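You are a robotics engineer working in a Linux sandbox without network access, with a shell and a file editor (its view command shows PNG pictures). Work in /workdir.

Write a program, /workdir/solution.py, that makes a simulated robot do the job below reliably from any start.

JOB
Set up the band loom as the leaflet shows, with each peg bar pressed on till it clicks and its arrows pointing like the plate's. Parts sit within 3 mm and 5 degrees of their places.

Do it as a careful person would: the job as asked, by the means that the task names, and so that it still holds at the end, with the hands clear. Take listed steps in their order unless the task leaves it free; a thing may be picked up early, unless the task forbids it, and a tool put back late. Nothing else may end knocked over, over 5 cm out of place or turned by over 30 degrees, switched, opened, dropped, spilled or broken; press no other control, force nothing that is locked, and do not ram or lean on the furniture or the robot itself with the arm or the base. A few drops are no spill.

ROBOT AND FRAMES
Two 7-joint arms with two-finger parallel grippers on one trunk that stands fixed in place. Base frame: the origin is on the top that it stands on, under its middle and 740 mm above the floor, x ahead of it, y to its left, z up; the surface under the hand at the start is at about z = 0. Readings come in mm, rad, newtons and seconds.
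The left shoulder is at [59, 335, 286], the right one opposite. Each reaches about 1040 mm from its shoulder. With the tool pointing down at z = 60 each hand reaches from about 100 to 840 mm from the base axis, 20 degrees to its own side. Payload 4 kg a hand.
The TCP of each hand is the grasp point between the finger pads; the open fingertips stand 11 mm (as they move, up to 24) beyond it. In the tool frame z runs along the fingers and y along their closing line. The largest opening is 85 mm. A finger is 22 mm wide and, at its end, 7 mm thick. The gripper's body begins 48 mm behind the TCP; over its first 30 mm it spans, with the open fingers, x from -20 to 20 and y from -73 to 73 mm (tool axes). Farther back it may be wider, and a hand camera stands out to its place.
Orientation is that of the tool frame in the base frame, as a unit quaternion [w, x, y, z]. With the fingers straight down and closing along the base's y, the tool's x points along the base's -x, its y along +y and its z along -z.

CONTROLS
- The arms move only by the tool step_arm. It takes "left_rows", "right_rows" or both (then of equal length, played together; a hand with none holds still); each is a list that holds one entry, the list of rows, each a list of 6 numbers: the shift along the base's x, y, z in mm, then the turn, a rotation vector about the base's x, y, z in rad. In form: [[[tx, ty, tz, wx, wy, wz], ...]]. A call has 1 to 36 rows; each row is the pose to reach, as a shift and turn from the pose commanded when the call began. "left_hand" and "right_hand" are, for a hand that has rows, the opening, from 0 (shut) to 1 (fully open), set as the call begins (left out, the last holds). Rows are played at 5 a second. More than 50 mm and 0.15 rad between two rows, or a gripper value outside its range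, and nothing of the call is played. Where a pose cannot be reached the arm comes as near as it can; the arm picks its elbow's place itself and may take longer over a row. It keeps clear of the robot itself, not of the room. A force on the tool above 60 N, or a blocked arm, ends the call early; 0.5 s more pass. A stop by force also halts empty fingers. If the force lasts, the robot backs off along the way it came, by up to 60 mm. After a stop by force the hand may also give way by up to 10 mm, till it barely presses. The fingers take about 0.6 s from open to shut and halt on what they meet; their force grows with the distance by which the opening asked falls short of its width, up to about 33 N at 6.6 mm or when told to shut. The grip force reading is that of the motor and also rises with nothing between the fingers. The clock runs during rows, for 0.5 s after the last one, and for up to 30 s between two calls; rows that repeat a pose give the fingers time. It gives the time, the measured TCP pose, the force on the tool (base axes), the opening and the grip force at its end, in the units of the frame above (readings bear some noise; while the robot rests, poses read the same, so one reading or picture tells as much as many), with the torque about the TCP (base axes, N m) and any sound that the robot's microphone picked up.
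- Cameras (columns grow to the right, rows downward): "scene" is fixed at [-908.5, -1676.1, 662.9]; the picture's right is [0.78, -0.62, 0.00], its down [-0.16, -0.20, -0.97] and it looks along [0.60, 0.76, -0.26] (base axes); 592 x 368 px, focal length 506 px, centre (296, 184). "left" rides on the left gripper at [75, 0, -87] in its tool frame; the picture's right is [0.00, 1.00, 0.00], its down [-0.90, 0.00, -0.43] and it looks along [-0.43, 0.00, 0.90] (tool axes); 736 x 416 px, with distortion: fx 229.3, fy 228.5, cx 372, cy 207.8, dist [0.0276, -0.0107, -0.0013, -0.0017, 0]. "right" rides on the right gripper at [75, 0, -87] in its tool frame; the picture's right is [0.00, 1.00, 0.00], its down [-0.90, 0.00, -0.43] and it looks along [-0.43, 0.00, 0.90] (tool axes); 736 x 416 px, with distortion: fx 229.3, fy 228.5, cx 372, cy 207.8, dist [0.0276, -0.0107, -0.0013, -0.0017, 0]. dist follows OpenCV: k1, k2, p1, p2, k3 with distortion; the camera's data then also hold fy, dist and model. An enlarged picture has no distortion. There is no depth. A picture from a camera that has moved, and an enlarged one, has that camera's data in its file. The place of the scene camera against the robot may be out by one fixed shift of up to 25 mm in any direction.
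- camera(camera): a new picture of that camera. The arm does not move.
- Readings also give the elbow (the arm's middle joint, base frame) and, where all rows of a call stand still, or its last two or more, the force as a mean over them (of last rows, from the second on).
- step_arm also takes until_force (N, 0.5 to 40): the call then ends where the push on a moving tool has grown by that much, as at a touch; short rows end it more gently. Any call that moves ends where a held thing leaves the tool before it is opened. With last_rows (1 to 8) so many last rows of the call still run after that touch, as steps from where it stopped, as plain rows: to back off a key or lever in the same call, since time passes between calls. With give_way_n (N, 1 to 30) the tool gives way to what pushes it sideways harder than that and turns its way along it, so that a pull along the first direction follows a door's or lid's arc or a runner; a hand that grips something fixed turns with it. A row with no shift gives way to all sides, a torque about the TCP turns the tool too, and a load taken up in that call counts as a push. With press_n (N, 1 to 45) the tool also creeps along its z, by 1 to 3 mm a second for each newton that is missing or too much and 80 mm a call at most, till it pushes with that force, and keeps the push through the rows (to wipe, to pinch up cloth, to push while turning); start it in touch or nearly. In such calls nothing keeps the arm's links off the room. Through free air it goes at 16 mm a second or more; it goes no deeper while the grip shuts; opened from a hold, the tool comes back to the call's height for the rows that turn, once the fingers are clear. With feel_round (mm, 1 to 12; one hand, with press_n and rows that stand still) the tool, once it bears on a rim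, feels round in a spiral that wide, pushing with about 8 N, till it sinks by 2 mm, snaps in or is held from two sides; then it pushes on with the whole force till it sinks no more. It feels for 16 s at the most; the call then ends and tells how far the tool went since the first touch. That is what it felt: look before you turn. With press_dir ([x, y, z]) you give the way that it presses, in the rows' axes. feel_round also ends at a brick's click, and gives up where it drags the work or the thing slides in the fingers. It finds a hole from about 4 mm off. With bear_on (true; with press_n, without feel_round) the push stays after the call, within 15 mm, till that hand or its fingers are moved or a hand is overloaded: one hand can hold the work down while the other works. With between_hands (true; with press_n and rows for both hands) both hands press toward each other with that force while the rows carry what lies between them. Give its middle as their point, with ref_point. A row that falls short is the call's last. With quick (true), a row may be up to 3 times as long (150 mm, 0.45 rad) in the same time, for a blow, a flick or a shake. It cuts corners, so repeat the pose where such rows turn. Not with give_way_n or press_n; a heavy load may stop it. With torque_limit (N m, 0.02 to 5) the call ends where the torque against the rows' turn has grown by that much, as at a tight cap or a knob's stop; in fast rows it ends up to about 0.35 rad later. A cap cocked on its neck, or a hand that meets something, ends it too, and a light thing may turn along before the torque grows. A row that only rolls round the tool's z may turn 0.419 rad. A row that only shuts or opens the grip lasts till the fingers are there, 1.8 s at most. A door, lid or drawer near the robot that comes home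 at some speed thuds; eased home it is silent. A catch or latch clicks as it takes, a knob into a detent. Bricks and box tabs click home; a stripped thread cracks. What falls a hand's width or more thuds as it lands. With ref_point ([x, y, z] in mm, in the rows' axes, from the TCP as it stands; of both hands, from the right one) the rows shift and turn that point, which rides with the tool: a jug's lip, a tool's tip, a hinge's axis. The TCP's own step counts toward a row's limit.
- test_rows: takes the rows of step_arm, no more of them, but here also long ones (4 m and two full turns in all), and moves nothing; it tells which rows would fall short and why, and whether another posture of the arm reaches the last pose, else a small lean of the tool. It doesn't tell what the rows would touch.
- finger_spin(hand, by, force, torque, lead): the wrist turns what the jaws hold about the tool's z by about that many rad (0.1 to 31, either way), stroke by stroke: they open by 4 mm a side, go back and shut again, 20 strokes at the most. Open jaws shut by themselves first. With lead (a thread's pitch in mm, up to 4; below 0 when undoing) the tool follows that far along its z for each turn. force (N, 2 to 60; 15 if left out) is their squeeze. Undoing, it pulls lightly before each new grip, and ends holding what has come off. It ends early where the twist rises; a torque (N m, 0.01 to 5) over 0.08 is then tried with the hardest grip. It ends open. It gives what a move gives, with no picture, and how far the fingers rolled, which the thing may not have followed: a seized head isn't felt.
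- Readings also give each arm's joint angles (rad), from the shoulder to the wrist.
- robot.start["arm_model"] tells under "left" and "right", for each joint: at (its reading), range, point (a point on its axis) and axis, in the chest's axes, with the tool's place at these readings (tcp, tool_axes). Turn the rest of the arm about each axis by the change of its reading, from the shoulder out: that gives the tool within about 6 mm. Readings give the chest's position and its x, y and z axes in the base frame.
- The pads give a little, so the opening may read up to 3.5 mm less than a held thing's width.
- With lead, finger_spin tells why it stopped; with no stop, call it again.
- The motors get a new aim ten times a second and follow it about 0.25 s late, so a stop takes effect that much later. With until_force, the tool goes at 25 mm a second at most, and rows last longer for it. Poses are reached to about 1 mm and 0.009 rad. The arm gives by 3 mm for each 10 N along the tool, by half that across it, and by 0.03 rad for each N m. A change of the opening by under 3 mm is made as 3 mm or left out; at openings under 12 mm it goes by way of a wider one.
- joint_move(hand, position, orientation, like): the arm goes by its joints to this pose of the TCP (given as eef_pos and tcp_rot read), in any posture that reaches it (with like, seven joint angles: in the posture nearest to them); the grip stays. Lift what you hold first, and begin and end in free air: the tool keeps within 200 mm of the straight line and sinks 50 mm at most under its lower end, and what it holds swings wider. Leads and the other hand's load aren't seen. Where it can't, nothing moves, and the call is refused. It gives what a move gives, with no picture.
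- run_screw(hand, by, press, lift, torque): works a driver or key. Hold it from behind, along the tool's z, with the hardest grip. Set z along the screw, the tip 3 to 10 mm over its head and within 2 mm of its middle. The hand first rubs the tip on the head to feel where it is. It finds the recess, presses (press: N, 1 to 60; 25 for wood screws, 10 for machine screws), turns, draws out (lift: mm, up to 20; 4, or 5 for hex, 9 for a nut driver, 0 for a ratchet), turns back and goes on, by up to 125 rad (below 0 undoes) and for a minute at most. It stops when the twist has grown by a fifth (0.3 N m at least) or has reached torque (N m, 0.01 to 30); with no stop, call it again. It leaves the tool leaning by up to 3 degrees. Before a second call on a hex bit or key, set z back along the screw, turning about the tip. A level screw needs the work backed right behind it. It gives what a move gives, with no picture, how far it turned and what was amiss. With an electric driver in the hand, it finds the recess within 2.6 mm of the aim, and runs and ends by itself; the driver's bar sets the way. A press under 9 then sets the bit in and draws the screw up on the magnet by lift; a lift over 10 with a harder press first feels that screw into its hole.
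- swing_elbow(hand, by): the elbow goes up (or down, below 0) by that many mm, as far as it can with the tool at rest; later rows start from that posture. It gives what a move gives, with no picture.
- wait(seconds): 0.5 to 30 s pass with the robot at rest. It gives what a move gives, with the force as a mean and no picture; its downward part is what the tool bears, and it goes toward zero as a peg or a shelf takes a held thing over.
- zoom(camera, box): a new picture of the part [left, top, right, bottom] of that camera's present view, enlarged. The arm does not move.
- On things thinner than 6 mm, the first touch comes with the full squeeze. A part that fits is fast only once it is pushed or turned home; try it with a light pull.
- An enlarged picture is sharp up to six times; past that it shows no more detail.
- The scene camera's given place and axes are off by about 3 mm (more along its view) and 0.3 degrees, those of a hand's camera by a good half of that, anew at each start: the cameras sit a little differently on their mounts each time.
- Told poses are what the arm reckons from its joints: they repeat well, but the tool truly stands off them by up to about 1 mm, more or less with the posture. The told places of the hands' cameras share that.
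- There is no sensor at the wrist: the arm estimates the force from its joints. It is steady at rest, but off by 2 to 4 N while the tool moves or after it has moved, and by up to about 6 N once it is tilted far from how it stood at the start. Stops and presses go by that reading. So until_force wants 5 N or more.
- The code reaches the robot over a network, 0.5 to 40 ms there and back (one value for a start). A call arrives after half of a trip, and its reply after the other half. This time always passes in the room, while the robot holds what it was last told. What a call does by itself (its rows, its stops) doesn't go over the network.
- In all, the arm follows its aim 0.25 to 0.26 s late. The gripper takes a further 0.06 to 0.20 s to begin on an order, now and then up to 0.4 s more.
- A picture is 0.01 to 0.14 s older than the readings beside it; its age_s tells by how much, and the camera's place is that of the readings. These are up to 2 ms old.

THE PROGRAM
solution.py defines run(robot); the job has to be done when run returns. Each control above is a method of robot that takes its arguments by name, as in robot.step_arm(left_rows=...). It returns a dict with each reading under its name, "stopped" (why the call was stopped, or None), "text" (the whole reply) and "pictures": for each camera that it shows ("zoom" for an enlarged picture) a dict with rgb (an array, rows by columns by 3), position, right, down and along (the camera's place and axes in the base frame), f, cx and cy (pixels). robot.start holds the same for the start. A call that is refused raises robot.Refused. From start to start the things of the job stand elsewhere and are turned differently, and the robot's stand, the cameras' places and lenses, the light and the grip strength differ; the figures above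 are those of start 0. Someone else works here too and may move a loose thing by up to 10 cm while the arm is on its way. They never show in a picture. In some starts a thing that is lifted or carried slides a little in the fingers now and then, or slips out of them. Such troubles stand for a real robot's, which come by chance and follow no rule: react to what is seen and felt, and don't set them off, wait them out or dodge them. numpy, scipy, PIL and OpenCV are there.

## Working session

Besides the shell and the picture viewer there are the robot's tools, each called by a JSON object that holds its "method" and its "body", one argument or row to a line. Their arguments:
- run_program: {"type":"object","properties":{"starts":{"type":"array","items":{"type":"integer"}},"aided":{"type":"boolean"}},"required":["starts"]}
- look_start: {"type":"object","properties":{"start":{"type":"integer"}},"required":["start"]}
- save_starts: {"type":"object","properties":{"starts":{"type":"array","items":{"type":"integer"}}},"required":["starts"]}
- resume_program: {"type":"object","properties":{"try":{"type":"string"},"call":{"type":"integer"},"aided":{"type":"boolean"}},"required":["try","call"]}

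Start 0 reads:
t: 0.0
left_eef_pos: [432.0, 157.4, 296.4]
left_tcp_rot: [0.0, 0.0, 1.0, 0.0]
left_wrist_force: [0.0, 0.0, 0.0]
left_moment: [0.0, 0.0, 0.0]
left_grip_width: 85.2
left_grasp_force: 0.1
left_joint angles: [-0.099, 0.344, -0.735, 1.573, 0.236, 1.316, 2.475]
left_elbow: [196.9, 350.9, 682.9]
right_eef_pos: [429.9, -163.8, 279.8]
right_tcp_rot: [0.001, 0.0, 1.0, -0.001]
right_wrist_force: [0.0, 0.0, 0.0]
right_moment: [0.0, 0.0, 0.0]
right_grip_width: 85.2
right_grasp_force: 0.0
right_joint angles: [-0.089, 0.337, -0.695, 1.625, 0.227, 1.26, 2.494]
right_elbow: [194.0, -349.0, 684.0]
chest position: [0.1, -0.0, 285.9]
chest axes: [[1.0, -0.0002, 0.0], [0.0002, 1.0, 0.0], [0.0, 0.0, 1.0]]
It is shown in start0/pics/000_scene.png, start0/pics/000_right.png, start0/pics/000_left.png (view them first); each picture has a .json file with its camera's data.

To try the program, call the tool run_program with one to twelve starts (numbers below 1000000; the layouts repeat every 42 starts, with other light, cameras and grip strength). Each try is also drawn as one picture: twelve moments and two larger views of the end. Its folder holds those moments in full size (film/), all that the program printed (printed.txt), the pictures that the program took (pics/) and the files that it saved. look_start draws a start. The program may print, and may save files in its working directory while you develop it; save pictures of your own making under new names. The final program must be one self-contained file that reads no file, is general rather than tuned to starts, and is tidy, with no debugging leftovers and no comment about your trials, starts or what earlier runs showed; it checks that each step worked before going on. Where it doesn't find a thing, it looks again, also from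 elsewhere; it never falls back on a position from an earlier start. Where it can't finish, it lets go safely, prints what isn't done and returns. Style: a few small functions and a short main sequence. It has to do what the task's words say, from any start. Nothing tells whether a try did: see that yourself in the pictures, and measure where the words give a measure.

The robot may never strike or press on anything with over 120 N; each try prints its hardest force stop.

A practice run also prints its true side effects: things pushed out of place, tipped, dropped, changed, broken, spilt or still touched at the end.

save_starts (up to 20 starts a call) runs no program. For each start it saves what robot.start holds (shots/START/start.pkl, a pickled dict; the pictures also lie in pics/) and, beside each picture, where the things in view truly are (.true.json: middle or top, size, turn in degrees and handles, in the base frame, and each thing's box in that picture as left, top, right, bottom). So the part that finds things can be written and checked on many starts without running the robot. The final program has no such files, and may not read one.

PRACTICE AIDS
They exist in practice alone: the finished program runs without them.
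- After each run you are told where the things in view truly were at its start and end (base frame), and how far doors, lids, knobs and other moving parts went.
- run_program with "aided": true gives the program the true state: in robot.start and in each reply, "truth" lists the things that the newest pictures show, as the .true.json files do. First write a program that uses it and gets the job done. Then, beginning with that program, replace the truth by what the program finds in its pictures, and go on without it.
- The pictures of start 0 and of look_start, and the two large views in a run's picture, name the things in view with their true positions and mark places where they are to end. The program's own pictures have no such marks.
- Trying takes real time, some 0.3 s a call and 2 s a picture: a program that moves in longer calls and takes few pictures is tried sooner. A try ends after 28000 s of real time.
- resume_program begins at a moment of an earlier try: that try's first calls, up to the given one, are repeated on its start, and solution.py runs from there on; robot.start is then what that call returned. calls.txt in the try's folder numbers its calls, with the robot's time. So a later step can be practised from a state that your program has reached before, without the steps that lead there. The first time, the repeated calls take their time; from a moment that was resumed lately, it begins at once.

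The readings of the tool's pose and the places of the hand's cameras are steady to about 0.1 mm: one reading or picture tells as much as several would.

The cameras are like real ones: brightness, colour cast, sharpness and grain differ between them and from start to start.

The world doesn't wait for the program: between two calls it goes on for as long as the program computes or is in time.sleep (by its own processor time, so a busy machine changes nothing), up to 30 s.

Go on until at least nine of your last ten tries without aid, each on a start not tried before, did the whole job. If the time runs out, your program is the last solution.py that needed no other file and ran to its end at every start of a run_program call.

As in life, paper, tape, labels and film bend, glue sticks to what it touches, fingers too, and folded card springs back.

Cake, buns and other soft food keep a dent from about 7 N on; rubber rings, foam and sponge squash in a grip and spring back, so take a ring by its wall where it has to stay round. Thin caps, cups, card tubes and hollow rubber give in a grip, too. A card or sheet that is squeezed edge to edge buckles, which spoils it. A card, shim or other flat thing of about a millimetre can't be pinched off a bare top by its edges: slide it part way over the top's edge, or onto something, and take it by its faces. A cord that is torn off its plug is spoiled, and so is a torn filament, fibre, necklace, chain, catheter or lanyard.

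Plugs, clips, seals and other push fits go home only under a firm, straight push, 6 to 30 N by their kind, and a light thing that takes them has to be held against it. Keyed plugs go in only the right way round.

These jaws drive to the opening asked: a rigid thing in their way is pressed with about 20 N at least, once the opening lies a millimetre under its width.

```bash
cd /workdir && ls -laR . | head -50 && cat start0/pics/*.json; nproc; free -g; python3 -c "import cv2, scipy, numpy; print(cv2.__version__, scipy.__version__, numpy.__version__)"; pip list 2>/dev/null
```

```text
.:
total 16
drwxr-xr-x  4 agent agent 4096 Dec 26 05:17 .
drwxr-xr-x 22 root  root  4096 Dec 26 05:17 ..
drwxr-xr-x  2 agent agent 4096 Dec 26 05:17 pics
drwxr-xr-x  3 agent agent 4096 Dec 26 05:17 start0

./pics:
total 8
drwxr-xr-x 2 agent agent 4096 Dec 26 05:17 .
drwxr-xr-x 4 agent agent 4096 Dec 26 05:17 ..

./start0:
total 12
drwxr-xr-x 3 agent agent 4096 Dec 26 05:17 .
drwxr-xr-x 4 agent agent 4096 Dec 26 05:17 ..
drwxr-xr-x 2 agent agent 4096 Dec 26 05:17 pics

./start0/pics:
total 1268
drwxr-xr-x 2 agent agent   4096 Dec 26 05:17 .
drwxr-xr-x 3 agent agent   4096 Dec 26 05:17 ..
-rw-r--r-- 1 agent agent    273 Jan  1  1970 000_left.json
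-rw-r--r-- 1 agent agent 452669 Jan  1  1970 000_left.png
-rw-r--r-- 1 agent agent    271 Jan  1  1970 000_right.json
-rw-r--r-- 1 agent agent 485052 Jan  1  1970 000_right.png
-rw-r--r-- 1 agent agent    196 Jan  1  1970 000_scene.json
-rw-r--r-- 1 agent agent 333415 Jan  1  1970 000_scene.png
{"position": [357.3, 156.8, 383.8], "right": [-0.0005, 1.0, -0.0006], "down": [0.9028, 0.0007, 0.4301], "along": [0.4301, -0.0003, -0.9028], "f": 229.3, "cx": 372.0, "cy": 207.8, "fy": 228.5, "dist": [0.0276, -0.0107, -0.0013, -0.0017, 0], "model": "radial", "age_s": 0.02}{"position": [354.6, -164.0, 367.9], "right": [0.0002, 1.0, -0.002], "down": [0.902, 0.0007, 0.4317], "along": [0.4317, -0.0019, -0.902], "f": 229.3, "cx": 372.0, "cy": 207.8, "fy": 228.5, "dist": [0.0276, -0.0107, -0.0013, -0.0017, 0], "model": "radial", "age_s": 0.032}{"position": [-908.5, -1676.1, 662.9], "right": [0.7848, -0.6197, 0.0], "down": [-0.1611, -0.2041, -0.9656], "along": [0.5984, 0.7578, -0.26], "f": 505.5, "cx": 296.0, "cy": 184.0, "age_s": 0.085}2
               total        used        free      shared  buff/cache   available
Mem:               3           0           3           0           0           3
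Swap:              0           0           0
4.12.0 1.16.1 2.3.5
```

View /workdir/start0/pics/000_scene.png

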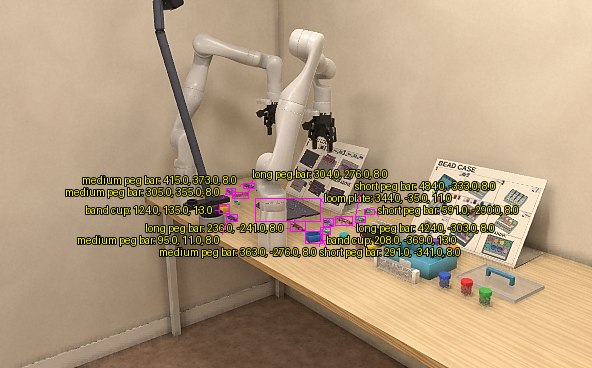

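View /workdir/start0/pics/000_right.png

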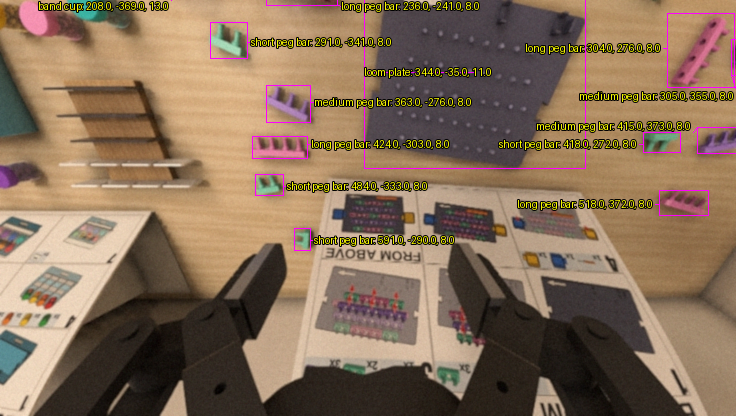

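View /workdir/start0/pics/000_left.png

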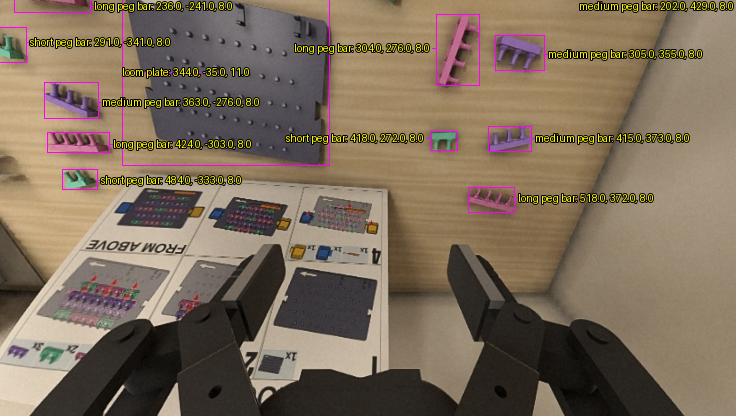

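{"method": "save_starts", "body": {
  "starts": [0,1,2,3,4,5,6,7,8,9,10,11,12,13,14,15,16,17,18,19]
}}

```text
shots/0: start.pkl, pics/000_scene.true.json, pics/000_right.true.json, pics/000_left.true.json
shots/1: start.pkl, pics/000_scene.true.json, pics/000_right.true.json, pics/000_left.true.json
shots/2: start.pkl, pics/000_scene.true.json, pics/000_right.true.json, pics/000_left.true.json
shots/3: start.pkl, pics/000_scene.true.json, pics/000_right.true.json, pics/000_left.true.json
shots/4: start.pkl, pics/000_scene.true.json, pics/000_right.true.json, pics/000_left.true.json
shots/5: start.pkl, pics/000_scene.true.json, pics/000_right.true.json, pics/000_left.true.json
shots/6: start.pkl, pics/000_scene.true.json, pics/000_right.true.json, pics/000_left.true.json
shots/7: start.pkl, pics/000_scene.true.json, pics/000_right.true.json, pics/000_left.true.json
shots/8: start.pkl, pics/000_scene.true.json, pics/000_right.true.json, pics/000_left.true.json
shots/9: start.pkl, pics/000_scene.true.json, pics/000_right.true.json, pics/000_left.true.json
shots/10: start.pkl, pics/000_scene.true.json, pics/000_right.true.json, pics/000_left.true.json
shots/11: start.pkl, pics/000_scene.true.json, pics/000_right.true.json, pics/000_left.true.json
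shots/12: start.pkl, pics/000_scene.true.json, pics/000_right.true.json, pics/000_left.true.json
shots/13: start.pkl, pics/000_scene.true.json, pics/000_right.true.json, pics/000_left.true.json
shots/14: start.pkl, pics/000_scene.true.json, pics/000_right.true.json, pics/000_left.true.json
shots/15: start.pkl, pics/000_scene.true.json, pics/000_right.true.json, pics/000_left.true.json
shots/16: start.pkl, pics/000_scene.true.json, pics/000_right.true.json, pics/000_left.true.json
shots/17: start.pkl, pics/000_scene.true.json, pics/000_right.true.json, pics/000_left.true.json
shots/18: start.pkl, pics/000_scene.true.json, pics/000_right.true.json, pics/000_left.true.json
shots/19: start.pkl, pics/000_scene.true.json, pics/000_right.true.json, pics/000_left.true.json
```

{"method": "look_start", "body": {
  "start": 1
}}

```text
t: 0.0
left_eef_pos: [516.3, 381.5, 262.4]
left_tcp_rot: [0.0, 0.0, 1.0, 0.001]
left_wrist_force: [0.0, 0.0, 0.0]
left_moment: [0.0, 0.0, 0.0]
left_grip_width: 85.2
left_grasp_force: 0.0
left_joint angles: [0.59, 0.588, 1.175, 1.534, -0.546, 1.386, -2.517]
left_elbow: [262.9, 205.2, 633.1]
right_eef_pos: [536.8, -86.7, 262.3]
right_tcp_rot: [0.001, 0.0, 1.0, 0.0]
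right_wrist_force: [0.0, 0.0, 0.0]
right_moment: [0.0, 0.0, 0.0]
right_grip_width: 85.2
right_grasp_force: 0.1
right_joint angles: [0.192, 0.632, -0.532, 1.201, 0.309, 1.386, 2.449]
right_elbow: [302.2, -288.9, 627.1]
chest position: [-0.1, -0.0, 285.9]
chest axes: [[1.0, 0.0, 0.0], [0.0, 1.0, 0.0], [0.0, 0.0, 1.0]]
pictures: runs/002_start1/pics/000_scene.png, runs/002_start1/pics/000_right.png, runs/002_start1/pics/000_left.png
```

```bash
cd /workdir && ls -R shots/0 runs; cat shots/0/pics/000_left.true.json; echo; cat shots/0/pics/000_scene.true.json; python3 -c "
import pickle
d=pickle.load(open('shots/0/start.pkl','rb'))
for k,v in d.items():
    if k=='pictures':
        for c,p in v.items(): print(c,{a:(b if a!='rgb' else b.shape) for a,b in p.items()})
    else: print(k,v)
"
```

```text
runs:
002_start1

runs/002_start1:
pics

runs/002_start1/pics:
000_left.json
000_left.png
000_right.json
000_right.png
000_scene.json
000_scene.png

shots/0:
pics
start.pkl

shots/0/pics:
000_left.json
000_left.png
000_left.true.json
000_right.json
000_right.png
000_right.true.json
000_scene.json
000_scene.png
000_scene.true.json
{"time_s": 0.0, "things": [{"name": "loom plate", "centre": [344.0, -35.0, 11.0], "size": [248.0, 190.0, 22.0], "yaw": -99.0, "tilt": 0, "foot_top_z": [0.0, 22.0], "box": [122, -20, 329, 165]}, {"name": "band cup", "centre": [124.0, 135.0, 13.0], "size": [54.0, 54.0, 26.0], "yaw": -111.0, "tilt": 0, "foot_top_z": [0.0, 26.0]}, {"name": "band cup", "centre": [208.0, -369.0, 13.0], "size": [54.0, 54.0, 26.0], "yaw": -110.0, "tilt": 0, "foot_top_z": [0.0, 26.0]}, {"name": "short peg bar", "centre": [591.0, -290.0, 8.0], "size": [39.0, 16.0, 26.0], "yaw": -10.0, "tilt": 90, "foot_top_z": [0.0, 16.0]}, {"name": "long peg bar", "centre": [424.0, -303.0, 8.0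], "size": [79.0, 16.0, 26.0], "yaw": -92.0, "tilt": 90, "foot_top_z": [0.0, 16.0], "box": [47, 132, 109, 152]}, {"name": "short peg bar", "centre": [291.0, -341.0, 8.0], "size": [39.0, 16.0, 26.0], "yaw": -112.0, "tilt": 90, "foot_top_z": [0.0, 16.0], "box": [-16, 27, 26, 62]}, {"name": "medium peg bar", "centre": [363.0, -276.0, 8.0], "size": [59.0, 16.0, 26.0], "yaw": -116.0, "tilt": 90, "foot_top_z": [0.0, 16.0], "box": [44, 82, 98, 118]}, {"name": "medium peg bar", "centre": [202.0, 429.0, 8.0], "size": [59.0, 16.0, 26.0], "yaw": -13.0, "tilt": 90, "foot_top_z": [0.0, 16.0], "box": [587, -23, 605, -13]}, {"name": "long peg bar", "centre": [236.0, -241.0, 8.0], "size": [79.0, 16.0, 26.0], "yaw": -99.0, "tilt": 90, "foot_top_z": [0.0, 16.0], "box": [14, -22, 90, 12]}, {"name": "short peg bar", "centre": [484.0, -333.0, 8.0], "size": [39.0, 16.0, 26.0], "yaw": -79.0, "tilt": 90, "foot_top_z": [0.0, 16.0], "box": [62, 169, 97, 189]}, {"name": "long peg bar", "centre": [518.0, 372.0, 8.0], "size": [79.0, 16.0, 26.0], "yaw": -104.0, "tilt": 90, "foot_top_z": [0.0, 16.0], "box": [468, 187, 514, 212]}, {"name": "medium peg bar", "centre": [305.0, 355.0, 8.0], "size": [59.0, 16.0, 26.0], "yaw": 77.0, "tilt": 90, "foot_top_z": [0.0, 16.0], "box": [495, 35, 544, 70]}, {"name": "medium peg bar", "centre": [415.0, 373.0, 8.0], "size": [59.0, 16.0, 26.0], "yaw": -77.0, "tilt": 90, "foot_top_z": [0.0, 16.0], "box": [488, 126, 531, 151]}, {"name": "medium peg bar", "centre": [95.0, 11.0, 8.0], "size": [59.0, 16.0, 26.0], "yaw": -97.0, "tilt": 90, "foot_top_z": [0.0, 16.0]}, {"name": "short peg bar", "centre": [418.0, 272.0, 8.0], "size": [39.0, 16.0, 26.0], "yaw": 92.0, "tilt": 90, "foot_top_z": [0.0, 16.0], "box": [430, 131, 457, 150]}, {"name": "long peg bar", "centre": [304.0, 276.0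, 8.0], "size": [79.0, 16.0, 26.0], "yaw": 165.0, "tilt": 90, "foot_top_z": [0.0, 16.0], "box": [436, 14, 479, 85]}]}
{"time_s": 0.0, "things": [{"name": "loom plate", "centre": [344.0, -35.0, 11.0], "size": [248.0, 190.0, 22.0], "yaw": -99.0, "tilt": 0, "foot_top_z": [0.0, 22.0], "box": [255, 198, 320, 221]}, {"name": "band cup", "centre": [124.0, 135.0, 13.0], "size": [54.0, 54.0, 26.0], "yaw": -111.0, "tilt": 0, "foot_top_z": [0.0, 26.0], "box": [219, 204, 229, 213]}, {"name": "band cup", "centre": [208.0, -369.0, 13.0], "size": [54.0, 54.0, 26.0], "yaw": -110.0, "tilt": 0, "foot_top_z": [0.0, 26.0], "box": [305, 231, 322, 243]}, {"name": "short peg bar", "centre": [591.0, -290.0, 8.0], "size": [39.0, 16.0, 26.0], "yaw": -10.0, "tilt": 90, "foot_top_z": [0.0, 16.0], "box": [364, 209, 374, 214]}, {"name": "long peg bar", "centre": [424.0, -303.0, 8.0], "size": [79.0, 16.0, 26.0], "yaw": -92.0, "tilt": 90, "foot_top_z": [0.0, 16.0], "box": [335, 216, 352, 225]}, {"name": "short peg bar", "centre": [291.0, -341.0, 8.0], "size": [39.0, 16.0, 26.0], "yaw": -112.0, "tilt": 90, "foot_top_z": [0.0, 16.0], "box": [320, 227, 330, 234]}, {"name": "medium peg bar", "centre": [363.0, -276.0, 8.0], "size": [59.0, 16.0, 26.0], "yaw": -116.0, "tilt": 90, "foot_top_z": [0.0, 16.0], "box": [323, 218, 333, 226]}, {"name": "medium peg bar", "centre": [202.0, 429.0, 8.0], "size": [59.0, 16.0, 26.0], "yaw": -13.0, "tilt": 90, "foot_top_z": [0.0, 16.0]}, {"name": "long peg bar", "centre": [236.0, -241.0, 8.0], "size": [79.0, 16.0, 26.0], "yaw": -99.0, "tilt": 90, "foot_top_z": [0.0, 16.0], "box": [290, 221, 305, 231]}, {"name": "short peg bar", "centre": [484.0, -333.0, 8.0], "size": [39.0, 16.0, 26.0], "yaw": -79.0, "tilt": 90, "foot_top_z": [0.0, 16.0], "box": [355, 216, 365, 222]}, {"name":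 "long peg bar", "centre": [518.0, 372.0, 8.0], "size": [79.0, 16.0, 26.0], "yaw": -104.0, "tilt": 90, "foot_top_z": [0.0, 16.0]}, {"name": "medium peg bar", "centre": [305.0, 355.0, 8.0], "size": [59.0, 16.0, 26.0], "yaw": 77.0, "tilt": 90, "foot_top_z": [0.0, 16.0], "box": [226, 188, 235, 194]}, {"name": "medium peg bar", "centre": [415.0, 373.0, 8.0], "size": [59.0, 16.0, 26.0], "yaw": -77.0, "tilt": 90, "foot_top_z": [0.0, 16.0], "box": [243, 183, 254, 188]}, {"name": "medium peg bar", "centre": [95.0, 11.0, 8.0], "size": [59.0, 16.0, 26.0], "yaw": -97.0, "tilt": 90, "foot_top_z": [0.0, 16.0], "box": [226, 214, 237, 221]}, {"name": "short peg bar", "centre": [418.0, 272.0, 8.0], "size": [39.0, 16.0, 26.0], "yaw": 92.0, "tilt": 90, "foot_top_z": [0.0, 16.0]}, {"name": "long peg bar", "centre": [304.0, 276.0, 8.0], "size": [79.0, 16.0, 26.0], "yaw": 165.0, "tilt": 90, "foot_top_z": [0.0, 16.0], "box": [232, 192, 248, 198]}]}stopped None
text t: 0.0
left_eef_pos: [432.0, 157.4, 296.4]
left_tcp_rot: [0.0, 0.0, 1.0, 0.0]
left_wrist_force: [0.0, 0.0, 0.0]
left_moment: [0.0, 0.0, 0.0]
left_grip_width: 85.2
left_grasp_force: 0.1
left_joint angles: [-0.099, 0.344, -0.735, 1.573, 0.236, 1.316, 2.475]
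left_elbow: [196.9, 350.9, 682.9]
right_eef_pos: [429.9, -163.8, 279.8]
right_tcp_rot: [0.001, 0.0, 1.0, -0.001]
right_wrist_force: [0.0, 0.0, 0.0]
right_moment: [0.0, 0.0, 0.0]
right_grip_width: 85.2
right_grasp_force: 0.0
right_joint angles: [-0.089, 0.337, -0.695, 1.625, 0.227, 1.26, 2.494]
right_elbow: [194.0, -349.0, 684.0]
chest position: [0.1, -0.0, 285.9]
chest axes: [[1.0, -0.0002, 0.0], [0.0002, 1.0, 0.0], [0.0, 0.0, 1.0]]
t 0.0
left_eef_pos [432.0, 157.4, 296.4]
left_tcp_rot [0.0, 0.0, 1.0, 0.0]
left_wrist_force [0.0, 0.0, 0.0]
left_moment [0.0, 0.0, 0.0]
left_grip_width 85.2
left_grasp_force 0.1
left_joint angles [-0.099, 0.344, -0.735, 1.573, 0.236, 1.316, 2.475]
left_elbow [196.9, 350.9, 682.9]
right_eef_pos [429.9, -163.8, 279.8]
right_tcp_rot [0.001, 0.0, 1.0, -0.001]
right_wrist_force [0.0, 0.0, 0.0]
right_moment [0.0, 0.0, 0.0]
right_grip_width 85.2
right_grasp_force 0.0
right_joint angles [-0.089, 0.337, -0.695, 1.625, 0.227, 1.26, 2.494]
right_elbow [194.0, -349.0, 684.0]
chest position [0.1, -0.0, 285.9]
chest axes [[1.0, -0.0002, 0.0], [0.0002, 1.0, 0.0], [0.0, 0.0, 1.0]]
scene {'position': array([ -908.5, -1676.1,   662.9]), 'right': array([ 0.7848, -0.6197,  0.    ]), 'down': array([-0.1611, -0.2041, -0.9656]), 'along': array([ 0.5984,  0.7578, -0.26  ]), 'f': 505.5, 'cx': 296.0, 'cy': 184.0, 'age_s': 0.085, 'rgb': (368, 592, 3)}
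right {'position': array([ 354.6, -164. ,  367.9]), 'right': array([ 2.e-04,  1.e+00, -2.e-03]), 'down': array([9.020e-01, 7.000e-04, 4.317e-01]), 'along': array([ 0.4317, -0.0019, -0.902 ]), 'f': 229.3, 'cx': 372.0, 'cy': 207.8, 'fy': 228.5, 'dist': array([ 0.0276, -0.0107, -0.0013, -0.0017,  0.    ]), 'model': 'radial', 'age_s': 0.032, 'rgb': (416, 736, 3)}
left {'position': array([357.3, 156.8, 383.8]), 'right': array([-5.e-04,  1.e+00, -6.e-04]), 'down': array([9.028e-01, 7.000e-04, 4.301e-01]), 'along': array([ 4.301e-01, -3.000e-04, -9.028e-01]), 'f': 229.3, 'cx': 372.0, 'cy': 207.8, 'fy': 228.5, 'dist': array([ 0.0276, -0.0107, -0.0013, -0.0017,  0.    ]), 'model': 'radial', 'age_s': 0.02, 'rgb': (416, 736, 3)}
arm_model {'left': {'at': [-0.10018, 0.34418, -0.73548, 1.57202, 0.23597, 1.31685, 2.47558], 'range': [[-3.05433, 3.05433], [-2.19911, 2.19911], [-3.05433, 3.05433], [0.03491, 2.53073], [-3.05433, 3.05433], [-2.04204, 2.04204], [-3.05433, 3.05433]], 'point': [[60.0, 330.0, -128.3], [59.5, 335.3, 0.0], [129.5, 348.8, 198.1], [196.6, 350.8, 397.6], [351.7, 221.1, 346.6], [432.2, 157.6, 320.0], [432.1, 157.5, 152.5]], 'axis': [[0.0, 0.0, -1.0], [-0.1, 0.995, 0.0], [0.3358, 0.0338, 0.9413], [0.5542, 0.801, -0.2264], [0.7612, -0.5978, -0.2514], [0.6176, 0.7865, -0.0002], [-0.0002, -0.0001, -1.0]], 'slides': [False, False, False, False, False, False, False], 'tcp': [432.1, 157.5, 10.5], 'tool_axes': [[-1.0, -0.0003, 0.0002], [-0.0003, 1.0, -0.0001], [-0.0002, -0.0001, -1.0]]}, 'right': {'at': [-0.08971, 0.33685, -0.69464, 1.62577, 0.22637, 1.26013, 2.4946], 'range': [[-3.05433, 3.05433], [-2.19911, 2.19911], [-3.05433, 3.05433], [0.03491, 2.53073], [-3.05433, 3.05433], [-2.04204, 2.04204], [-3.05433, 3.05433]], 'point': [[60.0, -330.0, -128.3], [59.5, -335.4, 0.0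], [128.2, -347.9, 198.6], [194.0, -348.9, 398.5], [349.1, -224.2, 336.2], [429.5, -163.3, 303.9], [429.7, -163.4, 136.4]], 'axis': [[0.0, 0.0, 1.0], [0.0896, 0.996, 0.0], [-0.3291, 0.0296, -0.9438], [-0.533, 0.8193, 0.2115], [-0.7603, -0.5734, 0.3053], [-0.6027, 0.798, -0.0022], [-0.0016, 0.0015, 1.0]], 'slides': [False, False, False, False, False, False, False], 'tcp': [429.9, -163.6, -5.6], 'tool_axes': [[-1.0, 0.0002, -0.0016], [0.0002, 1.0, -0.0015], [0.0016, -0.0015, -1.0]]}}
```

View /workdir/runs/002_start1/pics/000_scene.png

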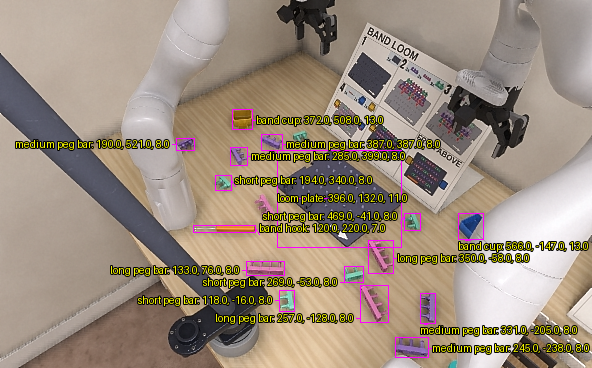

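View /workdir/runs/002_start1/pics/000_left.png

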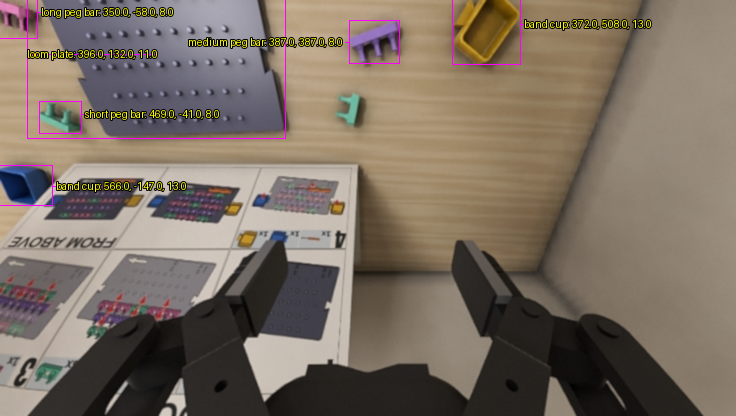

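{"method": "save_starts", "body": {
  "starts": [20,21,22,23,24,25,26,27,28,29,30,31,32,33,34,35,36,37,38,39]
}}

```text
shots/20: start.pkl, pics/000_scene.true.json, pics/000_right.true.json, pics/000_left.true.json
shots/21: start.pkl, pics/000_scene.true.json, pics/000_right.true.json, pics/000_left.true.json
shots/22: start.pkl, pics/000_scene.true.json, pics/000_right.true.json, pics/000_left.true.json
shots/23: start.pkl, pics/000_scene.true.json, pics/000_right.true.json, pics/000_left.true.json
shots/24: start.pkl, pics/000_scene.true.json, pics/000_right.true.json, pics/000_left.true.json
shots/25: start.pkl, pics/000_scene.true.json, pics/000_right.true.json, pics/000_left.true.json
shots/26: start.pkl, pics/000_scene.true.json, pics/000_right.true.json, pics/000_left.true.json
shots/27: start.pkl, pics/000_scene.true.json, pics/000_right.true.json, pics/000_left.true.json
shots/28: start.pkl, pics/000_scene.true.json, pics/000_right.true.json, pics/000_left.true.json
shots/29: start.pkl, pics/000_scene.true.json, pics/000_right.true.json, pics/000_left.true.json
shots/30: start.pkl, pics/000_scene.true.json, pics/000_right.true.json, pics/000_left.true.json
shots/31: start.pkl, pics/000_scene.true.json, pics/000_right.true.json, pics/000_left.true.json
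shots/32: start.pkl, pics/000_scene.true.json, pics/000_right.true.json, pics/000_left.true.json
shots/33: start.pkl, pics/000_scene.true.json, pics/000_right.true.json, pics/000_left.true.json
shots/34: start.pkl, pics/000_scene.true.json, pics/000_right.true.json, pics/000_left.true.json
shots/35: start.pkl, pics/000_scene.true.json, pics/000_right.true.json, pics/000_left.true.json
shots/36: start.pkl, pics/000_scene.true.json, pics/000_right.true.json, pics/000_left.true.json
shots/37: start.pkl, pics/000_scene.true.json, pics/000_right.true.json, pics/000_left.true.json
shots/38: start.pkl, pics/000_scene.true.json, pics/000_right.true.json, pics/000_left.true.json
shots/39: start.pkl, pics/000_scene.true.json, pics/000_right.true.json, pics/000_left.true.json
```

```bash
cd /workdir && mkdir -p v && cat > mont.py <<'E'
import sys,cv2,numpy as np
def mont(files,out,cols,scale=1.0,labels=None):
    ims=[cv2.imread(f) if isinstance(f,str) else f for f in files]
    ims=[cv2.resize(i,None,fx=scale,fy=scale,interpolation=cv2.INTER_CUBIC if scale>1 else cv2.INTER_AREA) for i in ims]
    h=max(i.shape[0] for i in ims); w=max(i.shape[1] for i in ims)
    rows=(len(ims)+cols-1)//cols
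    M=np.zeros((rows*h,cols*w,3),np.uint8)
    for k,i in enumerate(ims):
        if labels: cv2.putText(i,str(labels[k]),(4,16),cv2.FONT_HERSHEY_SIMPLEX,0.55,(0,255,255),2)
        M[k//cols*h:k//cols*h+i.shape[0],k%cols*w:k%cols*w+i.shape[1]]=i
    cv2.imwrite(out,M)
E
python3 -c "
from mont import *
mont([f'shots/{s}/pics/000_scene.png' for s in range(12)],'v/a.png',3,1,list(range(12)))
"
```

```text
(no output)
```

View /workdir/v/a.png

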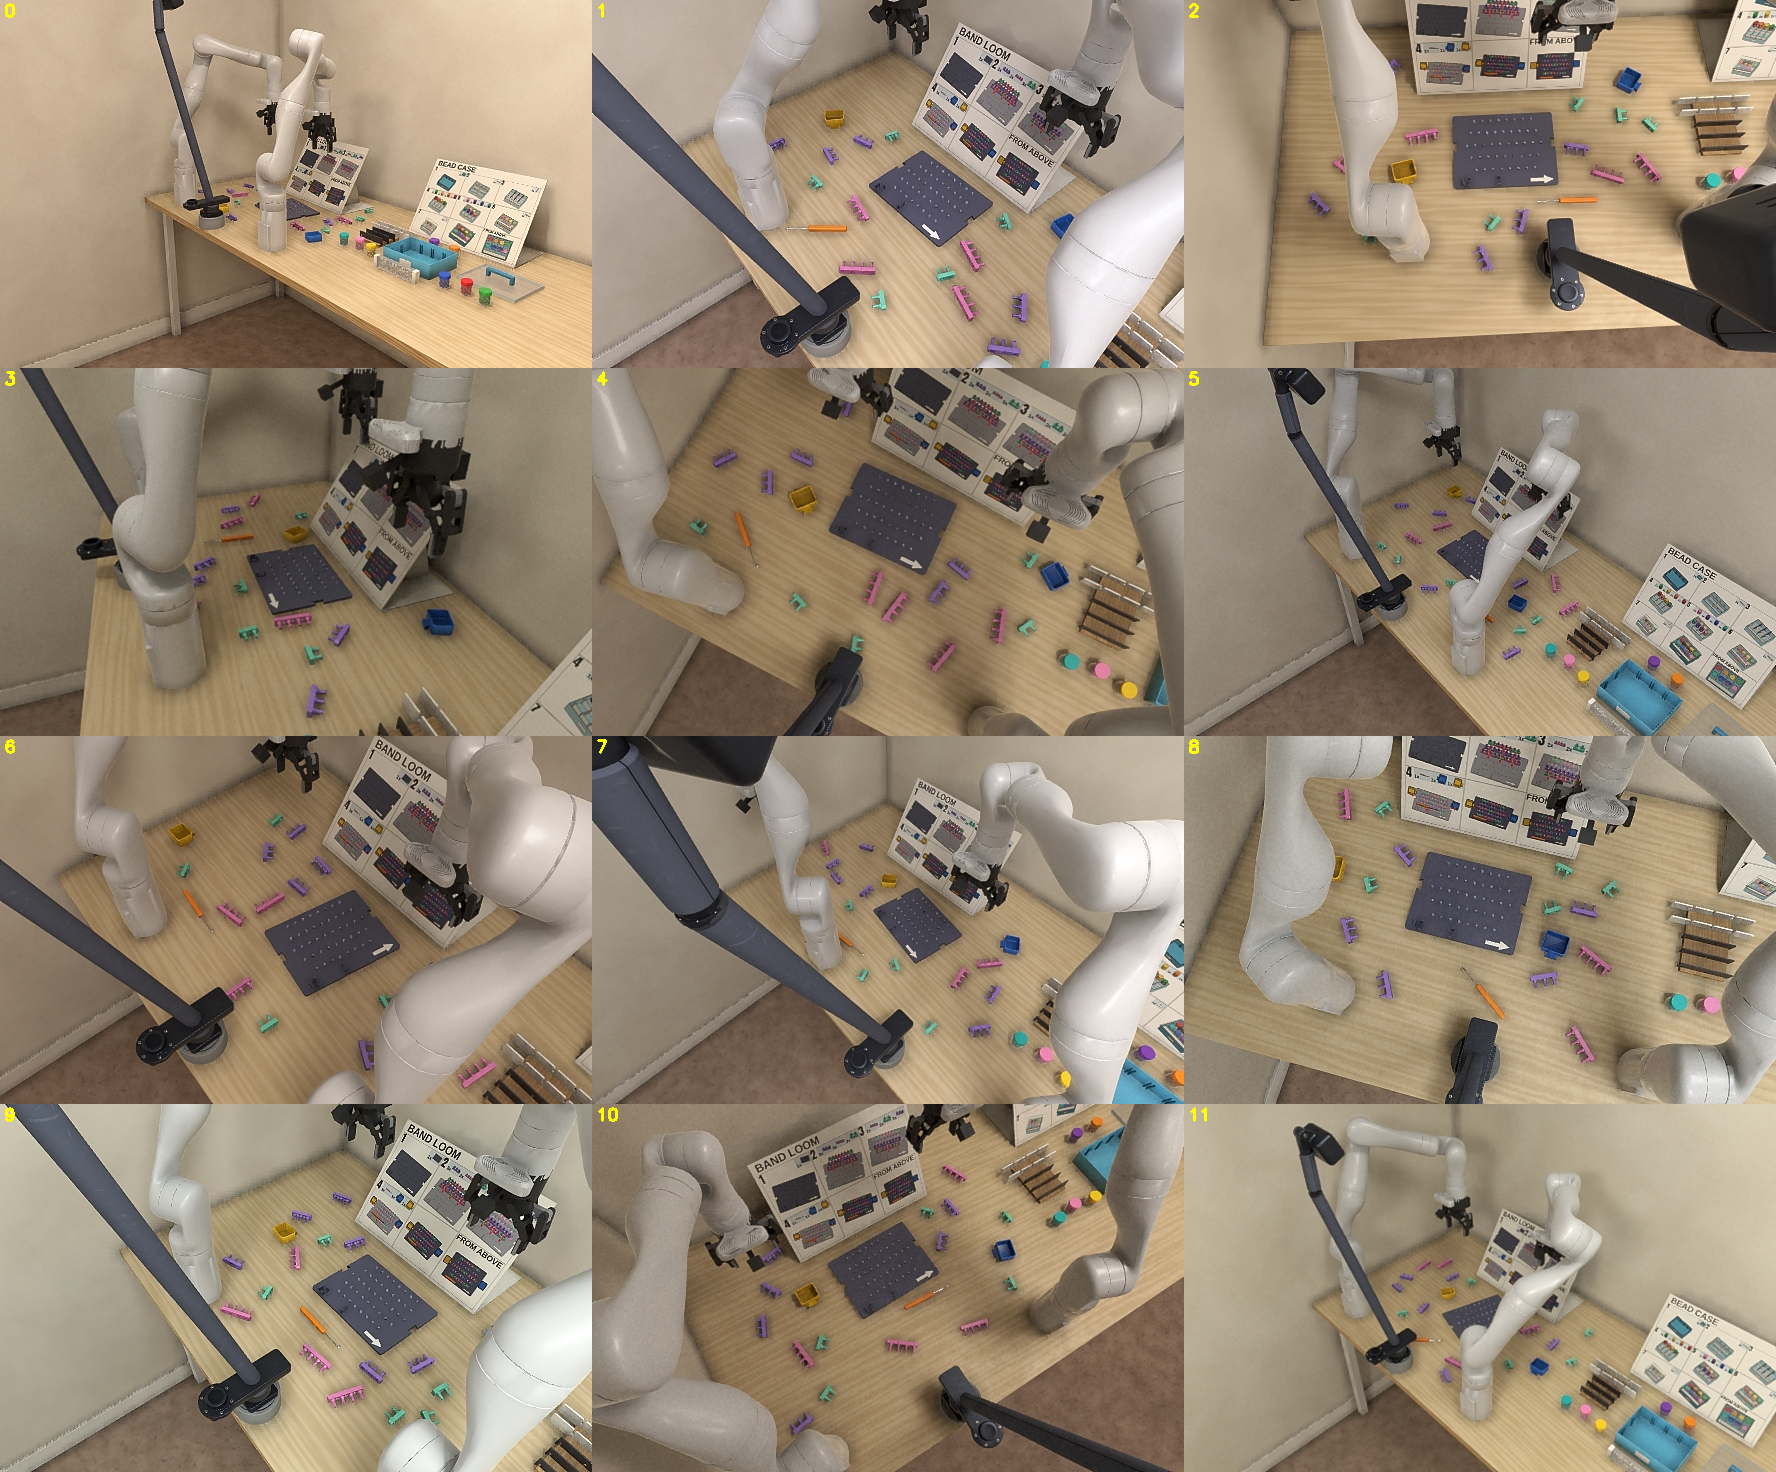

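{"method": "save_starts", "body": {
  "starts": [40,41,42,43]
}}

```text
shots/40: start.pkl, pics/000_scene.true.json, pics/000_right.true.json, pics/000_left.true.json
shots/41: start.pkl, pics/000_scene.true.json, pics/000_right.true.json, pics/000_left.true.json
shots/42: start.pkl, pics/000_scene.true.json, pics/000_right.true.json, pics/000_left.true.json
shots/43: start.pkl, pics/000_scene.true.json, pics/000_right.true.json, pics/000_left.true.json
```

```bash
cd /workdir && cat > truth.py <<'E'
import json,pickle,glob
def things(s):
    T={}
    for c in ('scene','left','right'):
        for t in json.load(open(f'shots/{s}/pics/000_{c}.true.json'))['things']:
            T[(t['name'],tuple(t['centre']))]=t
    return list(T.values())
E
python3 -c "
from truth import *
import collections
for s in range(44):
    T=things(s); d=pickle.load(open(f'shots/{s}/start.pkl','rb'))
    c=collections.Counter((t['name'][:6],t['tilt']) for t in T)
    p=[t for t in T if t['name']=='loom plate'][0]
    print(s,p['centre'][:2],p['yaw'],dict(sorted(c.items())),d['left_eef_pos'],d['right_eef_pos'],d['arm_model']['left']['point'][0])
print(set(k for s in range(44) for t in things(s) for k in t))
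print(set((t['name'],tuple(t['size']),t['tilt'],t['centre'][2],tuple(t['foot_top_z'])) for s in range(44) for t in things(s)))
"
```

```text
0 [344.0, -35.0] -99.0 {('band c', 0): 2, ('long p', 90): 4, ('loom p', 0): 1, ('medium', 90): 5, ('short ', 90): 4} [432.0, 157.4, 296.4] [429.9, -163.8, 279.8] [60.0, 330.0, -128.3]
1 [396.0, 132.0] -88.0 {('band c', 0): 2, ('band h', 0): 1, ('long p', 90): 3, ('loom p', 0): 1, ('medium', 90): 5, ('short ', 90): 4} [516.3, 381.5, 262.4] [536.8, -86.7, 262.3] [60.0, 330.0, -128.3]
2 [275.0, 100.0] -90.0 {('band c', 0): 2, ('band h', 0): 1, ('long p', 90): 3, ('loom p', 0): 1, ('medium', 90): 5, ('short ', 90): 4} [555.1, 499.2, 245.5] [375.9, -13.2, 306.6] [60.0, 330.0, -128.3]
3 [359.0, -121.0] -91.0 {('band c', 0): 2, ('band h', 0): 1, ('long p', 90): 3, ('loom p', 0): 1, ('medium', 90): 5, ('short ', 90): 4} [542.6, -27.9, 306.4] [421.9, -464.8, 282.5] [60.0, 330.0, -128.3]
4 [388.0, 63.0] -89.0 {('band c', 0): 2, ('band h', 0): 1, ('long p', 90): 3, ('loom p', 0): 1, ('medium', 90): 6, ('short ', 90): 3} [503.3, 203.1, 237.5] [423.1, -180.5, 341.3] [60.0, 330.0, -128.3]
5 [375.0, 0.0] -90.0 {('band c', 0): 2, ('band h', 0): 1, ('long p', 90): 3, ('loom p', 0): 1, ('medium', 90): 6, ('short ', 90): 3} [467.4, 278.4, 260.2] [502.0, -207.8, 293.9] [60.0, 330.0, -128.3]
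6 [357.0, 18.0] -9.0 {('band c', 0): 2, ('band h', 0): 1, ('long p', 90): 3, ('loom p', 0): 1, ('medium', 90): 6, ('short ', 90): 3} [462.4, 286.0, 238.6] [433.4, -154.0, 246.3] [60.0, 330.0, -128.3]
7 [352.0, 226.0] -100.0 {('band c', 0): 2, ('band h', 0): 1, ('long p', 90): 3, ('loom p', 0): 1, ('medium', 90): 6, ('short ', 90): 3} [169.2, 662.6, 255.9] [370.3, 66.4, 257.3] [60.0, 330.0, -128.3]
8 [325.0, 100.0] -90.0 {('band c', 0): 2, ('band h', 0): 1, ('long p', 90): 3, ('loom p', 0): 1, ('medium', 90): 6, ('short ', 90): 3} [511.6, 399.0, 265.5] [451.6, -88.2, 244.0] [60.0, 330.0, -128.3]
9 [375.0, 50.0] -90.0 {('band c', 0): 2, ('band h', 0): 1, ('long p', 90): 3, ('loom p', 0): 1, ('medium', 90): 6, ('short ', 90): 3} [483.8, 248.6, 294.2] [440.4, -132.2, 326.1] [60.0, 330.0, -128.3]
10 [401.0, -27.0] -89.0 {('band c', 0): 2, ('band h', 0): 1, ('long p', 90): 3, ('loom p', 0): 1, ('medium', 90): 6, ('short ', 90): 3} [487.7, 239.3, 252.2] [495.8, -223.0, 311.0] [60.0, 330.0, -128.3]
11 [362.0, -47.0] -17.0 {('band c', 0): 2, ('band h', 0): 1, ('long p', 90): 3, ('loom p', 0): 1, ('medium', 90): 6, ('short ', 90): 3} [433.3, 155.2, 285.4] [473.4, -267.2, 305.2] [60.0, 330.0, -128.3]
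12 [333.0, 290.0] -91.0 {('band c', 0): 2, ('long p', 90): 4, ('loom p', 0): 1, ('medium', 90): 5, ('short ', 90): 4} [475.7, 583.0, 244.7] [375.9, 24.4, 306.5] [60.0, 330.0, -128.3]
13 [362.0, 173.0] -94.0 {('band c', 0): 2, ('band h', 0): 1, ('long p', 90): 3, ('loom p', 0): 1, ('medium', 90): 6, ('short ', 90): 3} [507.6, 591.6, 253.7] [368.9, 73.1, 345.6] [60.0, 330.0, -128.3]
14 [375.0, 150.0] -90.0 {('band c', 0): 1, ('band h', 0): 1, ('long p', 0): 1, ('long p', 90): 2, ('loom p', 0): 1, ('medium', 90): 6, ('short ', 90): 4} [421.0, 623.3, 324.3] [375.8, 13.6, 236.0] [60.0, 330.0, -128.3]
15 [375.0, 50.0] -90.0 {('band c', 0): 2, ('band h', 0): 1, ('long p', 90): 3, ('loom p', 0): 1, ('medium', 90): 6, ('short ', 90): 3} [473.5, 267.7, 335.2] [443.9, -119.3, 300.6] [60.0, 330.0, -128.3]
16 [375.0, 50.0] -90.0 {('band c', 0): 2, ('band h', 0): 1, ('long p', 90): 4, ('loom p', 0): 1, ('medium', 90): 5, ('short ', 90): 3} [473.9, 266.3, 311.9] [441.7, -128.1, 249.3] [60.0, 330.0, -128.3]
17 [320.0, 277.0] 180.0 {('band c', 0): 2, ('band h', 0): 1, ('long p', 90): 3, ('loom p', 0): 1, ('medium', 90): 6, ('short ', 90): 3} [444.2, 543.2, 267.4] [370.0, 68.9, 324.5] [60.0, 330.0, -128.3]
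18 [383.0, 54.0] -92.0 {('band c', 0): 2, ('band h', 0): 1, ('long p', 90): 3, ('loom p', 0): 1, ('medium', 90): 6, ('short ', 90): 3} [404.7, 219.5, 337.5] [452.0, -83.1, 264.1] [60.0, 330.0, -128.3]
19 [352.0, 127.0] -85.0 {('band c', 0): 2, ('band h', 0): 1, ('long p', 90): 3, ('loom p', 0): 1, ('medium', 90): 5, ('short ', 90): 4} [468.0, 374.3, 309.9] [457.0, -49.6, 273.4] [60.0, 330.0, -128.3]
20 [388.0, -55.0] -92.0 {('band c', 0): 2, ('band h', 0): 1, ('long p', 90): 2, ('loom p', 0): 1, ('medium', 90): 5, ('short ', 90): 5} [376.0, -3.9, 262.2] [489.7, -544.4, 291.6] [60.0, 330.0, -128.3]
21 [348.0, -89.0] 90.0 {('band c', 0): 2, ('band h', 0): 1, ('long p', 90): 2, ('loom p', 0): 1, ('medium', 90): 6, ('short ', 90): 4} [537.3, 81.9, 311.7] [535.3, -479.9, 236.9] [60.0, 330.0, -128.3]
22 [373.0, -46.0] -88.0 {('band c', 0): 2, ('band h', 0): 1, ('long p', 90): 3, ('loom p', 0): 1, ('medium', 90): 6, ('short ', 90): 3} [542.0, 39.6, 288.8] [531.9, -435.4, 249.1] [60.0, 330.0, -128.3]
23 [309.0, 135.0] -89.0 {('band c', 0): 2, ('band h', 0): 1, ('long p', 90): 3, ('loom p', 0): 1, ('medium', 90): 6, ('short ', 90): 3} [475.9, 522.9, 273.8] [376.3, 0.9, 300.0] [60.0, 330.0, -128.3]
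24 [369.0, -42.0] -94.0 {('band c', 0): 2, ('band h', 0): 1, ('long p', 90): 3, ('loom p', 0): 1, ('medium', 90): 5, ('short ', 90): 4} [448.6, 101.6, 238.6] [497.2, -217.9, 273.3] [60.0, 330.0, -128.3]
25 [379.0, 18.0] 73.0 {('band c', 0): 2, ('band h', 0): 1, ('long p', 90): 2, ('loom p', 0): 1, ('medium', 90): 6, ('short ', 90): 4} [450.4, 302.8, 265.4] [446.7, -106.8, 276.7] [60.0, 330.0, -128.3]
26 [386.0, 33.0] -86.0 {('band c', 0): 2, ('band h', 0): 1, ('long p', 90): 3, ('loom p', 0): 1, ('medium', 90): 6, ('short ', 90): 3} [424.5, 176.2, 322.0] [426.8, -171.1, 336.0] [60.0, 330.0, -128.3]
27 [397.0, 119.0] -85.0 {('band c', 0): 2, ('band h', 0): 1, ('long p', 90): 3, ('loom p', 0): 1, ('medium', 90): 6, ('short ', 90): 3} [489.3, 552.5, 296.5] [375.7, 22.0, 299.8] [60.0, 330.0, -128.3]
28 [348.0, 41.0] 85.0 {('band c', 0): 2, ('band h', 0): 1, ('long p', 90): 3, ('loom p', 0): 1, ('medium', 90): 6, ('short ', 90): 3} [462.0, 285.9, 308.7] [445.5, -115.3, 256.8] [60.0, 330.0, -128.3]
29 [375.0, 250.0] -90.0 {('band c', 0): 2, ('band h', 0): 1, ('long p', 90): 3, ('loom p', 0): 1, ('medium', 90): 6, ('short ', 90): 3} [447.1, 609.2, 267.8] [369.1, 71.5, 345.3] [60.0, 330.0, -128.3]
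30 [372.0, 140.0] 92.0 {('band c', 0): 2, ('band h', 0): 1, ('long p', 90): 3, ('loom p', 0): 1, ('medium', 90): 5, ('short ', 90): 4} [422.9, 417.9, 253.4] [376.4, 6.9, 301.8] [60.0, 330.0, -128.3]
31 [395.0, 52.0] -90.0 {('band c', 0): 2, ('band h', 0): 1, ('long p', 90): 3, ('loom p', 0): 1, ('medium', 90): 6, ('short ', 90): 3} [508.5, 409.3, 302.5] [376.0, -14.8, 263.0] [60.0, 330.0, -128.3]
32 [392.0, -61.0] -92.0 {('band c', 0): 2, ('band h', 0): 1, ('long p', 90): 4, ('loom p', 0): 1, ('medium', 90): 4, ('short ', 90): 4} [543.1, 15.3, 302.7] [481.5, -480.9, 262.8] [60.0, 330.0, -128.3]
33 [394.0, 208.0] -93.0 {('band c', 0): 2, ('band h', 0): 1, ('long p', 90): 2, ('loom p', 0): 1, ('medium', 90): 6, ('short ', 90): 4} [370.1, 505.3, 331.2] [450.8, 90.5, 293.3] [60.0, 330.0, -128.3]
34 [325.0, -100.0] -90.0 {('band c', 0): 2, ('band h', 0): 1, ('long p', 90): 4, ('loom p', 0): 1, ('medium', 90): 4, ('short ', 90): 4} [452.6, 82.5, 301.1] [473.7, -426.7, 344.8] [60.0, 330.0, -128.3]
35 [414.0, 133.0] -86.0 {('band c', 0): 2, ('band h', 0): 1, ('long p', 90): 3, ('loom p', 0): 1, ('medium', 90): 6, ('short ', 90): 3} [514.9, 429.4, 239.8] [445.5, -114.6, 307.4] [60.0, 330.0, -128.3]
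36 [324.0, 12.0] -88.0 {('band c', 0): 2, ('band h', 0): 1, ('long p', 90): 3, ('loom p', 0): 1, ('medium', 90): 5, ('short ', 90): 4} [426.4, 172.4, 277.8] [472.5, -268.5, 245.6] [60.0, 330.0, -128.3]
37 [325.0, 0.0] -90.0 {('band c', 0): 2, ('band h', 0): 1, ('long p', 90): 3, ('loom p', 0): 1, ('medium', 90): 5, ('short ', 90): 4} [409.1, 210.1, 312.7] [369.1, -72.0, 340.8] [60.0, 330.0, -128.3]
38 [397.0, -70.0] -88.0 {('band c', 0): 2, ('band h', 0): 1, ('long p', 90): 3, ('loom p', 0): 1, ('medium', 90): 6, ('short ', 90): 3} [534.9, 95.6, 241.0] [460.4, -289.0, 332.3] [60.0, 330.0, -128.3]
39 [375.0, 349.0] -91.0 {('band c', 0): 2, ('band h', 0): 1, ('long p', 90): 4, ('loom p', 0): 1, ('medium', 90): 5, ('short ', 90): 3} [431.4, 494.0, 333.3] [374.9, 29.8, 318.7] [60.0, 330.0, -128.3]
40 [334.0, 64.0] -55.0 {('band c', 0): 2, ('band h', 0): 1, ('long p', 90): 3, ('loom p', 0): 1, ('medium', 90): 6, ('short ', 90): 3} [493.9, 567.8, 259.3] [375.6, 28.9, 241.9] [60.0, 330.0, -128.3]
41 [290.0, 47.0] -89.0 {('band c', 0): 2, ('band h', 0): 1, ('long p', 90): 3, ('loom p', 0): 1, ('medium', 90): 6, ('short ', 90): 3} [536.8, 442.4, 262.7] [456.6, -50.7, 246.6] [60.0, 330.0, -128.3]
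42 [344.0, -35.0] -99.0 {('band c', 0): 1, ('band h', 0): 1, ('long p', 90): 4, ('loom p', 0): 1, ('medium', 90): 4, ('short ', 90): 5} [505.8, 198.6, 252.8] [436.0, -145.5, 293.7] [60.0, 330.0, -128.3]
43 [396.0, 132.0] -88.0 {('band c', 0): 2, ('band h', 0): 1, ('long p', 90): 3, ('loom p', 0): 1, ('medium', 90): 5, ('short ', 90): 4} [482.9, 400.2, 258.4] [456.4, -56.6, 249.2] [60.0, 330.0, -128.3]
{'foot_top_z', 'yaw', 'centre', 'box', 'name', 'tilt', 'size'}
{('band hook', (144.0, 14.0, 13.0), 0, 7.0, (0.0, 13.0)), ('band cup', (54.0, 54.0, 26.0), 0, 13.0, (0.0, 26.0)), ('loom plate', (248.0, 190.0, 22.0), 0, 11.0, (0.0, 22.0)), ('long peg bar', (79.0, 16.0, 26.0), 0, 13.0, (0.0, 26.0)), ('short peg bar', (39.0, 16.0, 26.0), 90, 8.0, (0.0, 16.0)), ('long peg bar', (79.0, 16.0, 26.0), 90, 8.0, (0.0, 16.0)), ('medium peg bar', (59.0, 16.0, 26.0), 90, 8.0, (0.0, 16.0))}
```

```bash
cd /workdir && cat > base.py <<'E'
import numpy as np, cv2, pickle
from scipy.spatial.transform import Rotation as Rot
DOWN=np.array([[-1.,0,0],[0,1,0],[0,0,-1]])
def rz(a): return Rot.from_euler('z',a,degrees=True).as_matrix()
def ry(a): return Rot.from_euler('y',a,degrees=True).as_matrix()
def rx(a): return Rot.from_euler('x',a,degrees=True).as_matrix()
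def qmat(q): return Rot.from_quat([q[1],q[2],q[3],q[0]]).as_matrix()
class Arm:
    def __init__(s,robot,side):
        s.r=robot;s.side=side;s.last=robot.start
        s.p=np.array(robot.start[side+'_eef_pos'],float);s.R=qmat(robot.start[side+'_tcp_rot'])
    def go(s,p=None,R=None,hand=None,step=45,**kw):
        p=s.p if p is None else np.array(p,float);R=s.R if R is None else R
        d=p-s.p;w=Rot.from_matrix(R@s.R.T).as_rotvec()
        n=int(max(1,np.ceil(np.linalg.norm(d)/step),np.ceil(np.linalg.norm(w)/0.14)))
        rows=[list(map(float,np.r_[d,w]*(k+1)/n)) for k in range(n)]
        a={s.side+'_rows':[rows]}
        if hand is not None:a[s.side+'_hand']=hand
        s.last=s.r.step_arm(**a,**kw);s.p=p;s.R=R
        return s.last
E
cat base.py > solution.py; cat >> solution.py <<'E'
def run(robot):
    L=Arm(robot,'left');R=Arm(robot,'right')
    L.go([432,400,330])
    r=R.go([470,0,270],ry(-35)@DOWN)
    print(r['text'],r.keys())
    robot.camera(camera='right')
    for x in (150,280,410):
        for y in (0,100,200):
            robot.zoom(camera='right',box=[x,y,x+184,y+104])
    r=R.go([380,0,200],DOWN)
    robot.camera(camera='right')
    r=robot.zoom(camera='right',box=[200,0,568,208])
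    print(r['text'],{k:(v if k!='rgb' else v.shape) for k,v in r['pictures']['zoom'].items()})
E
```

```text
(no output)
```

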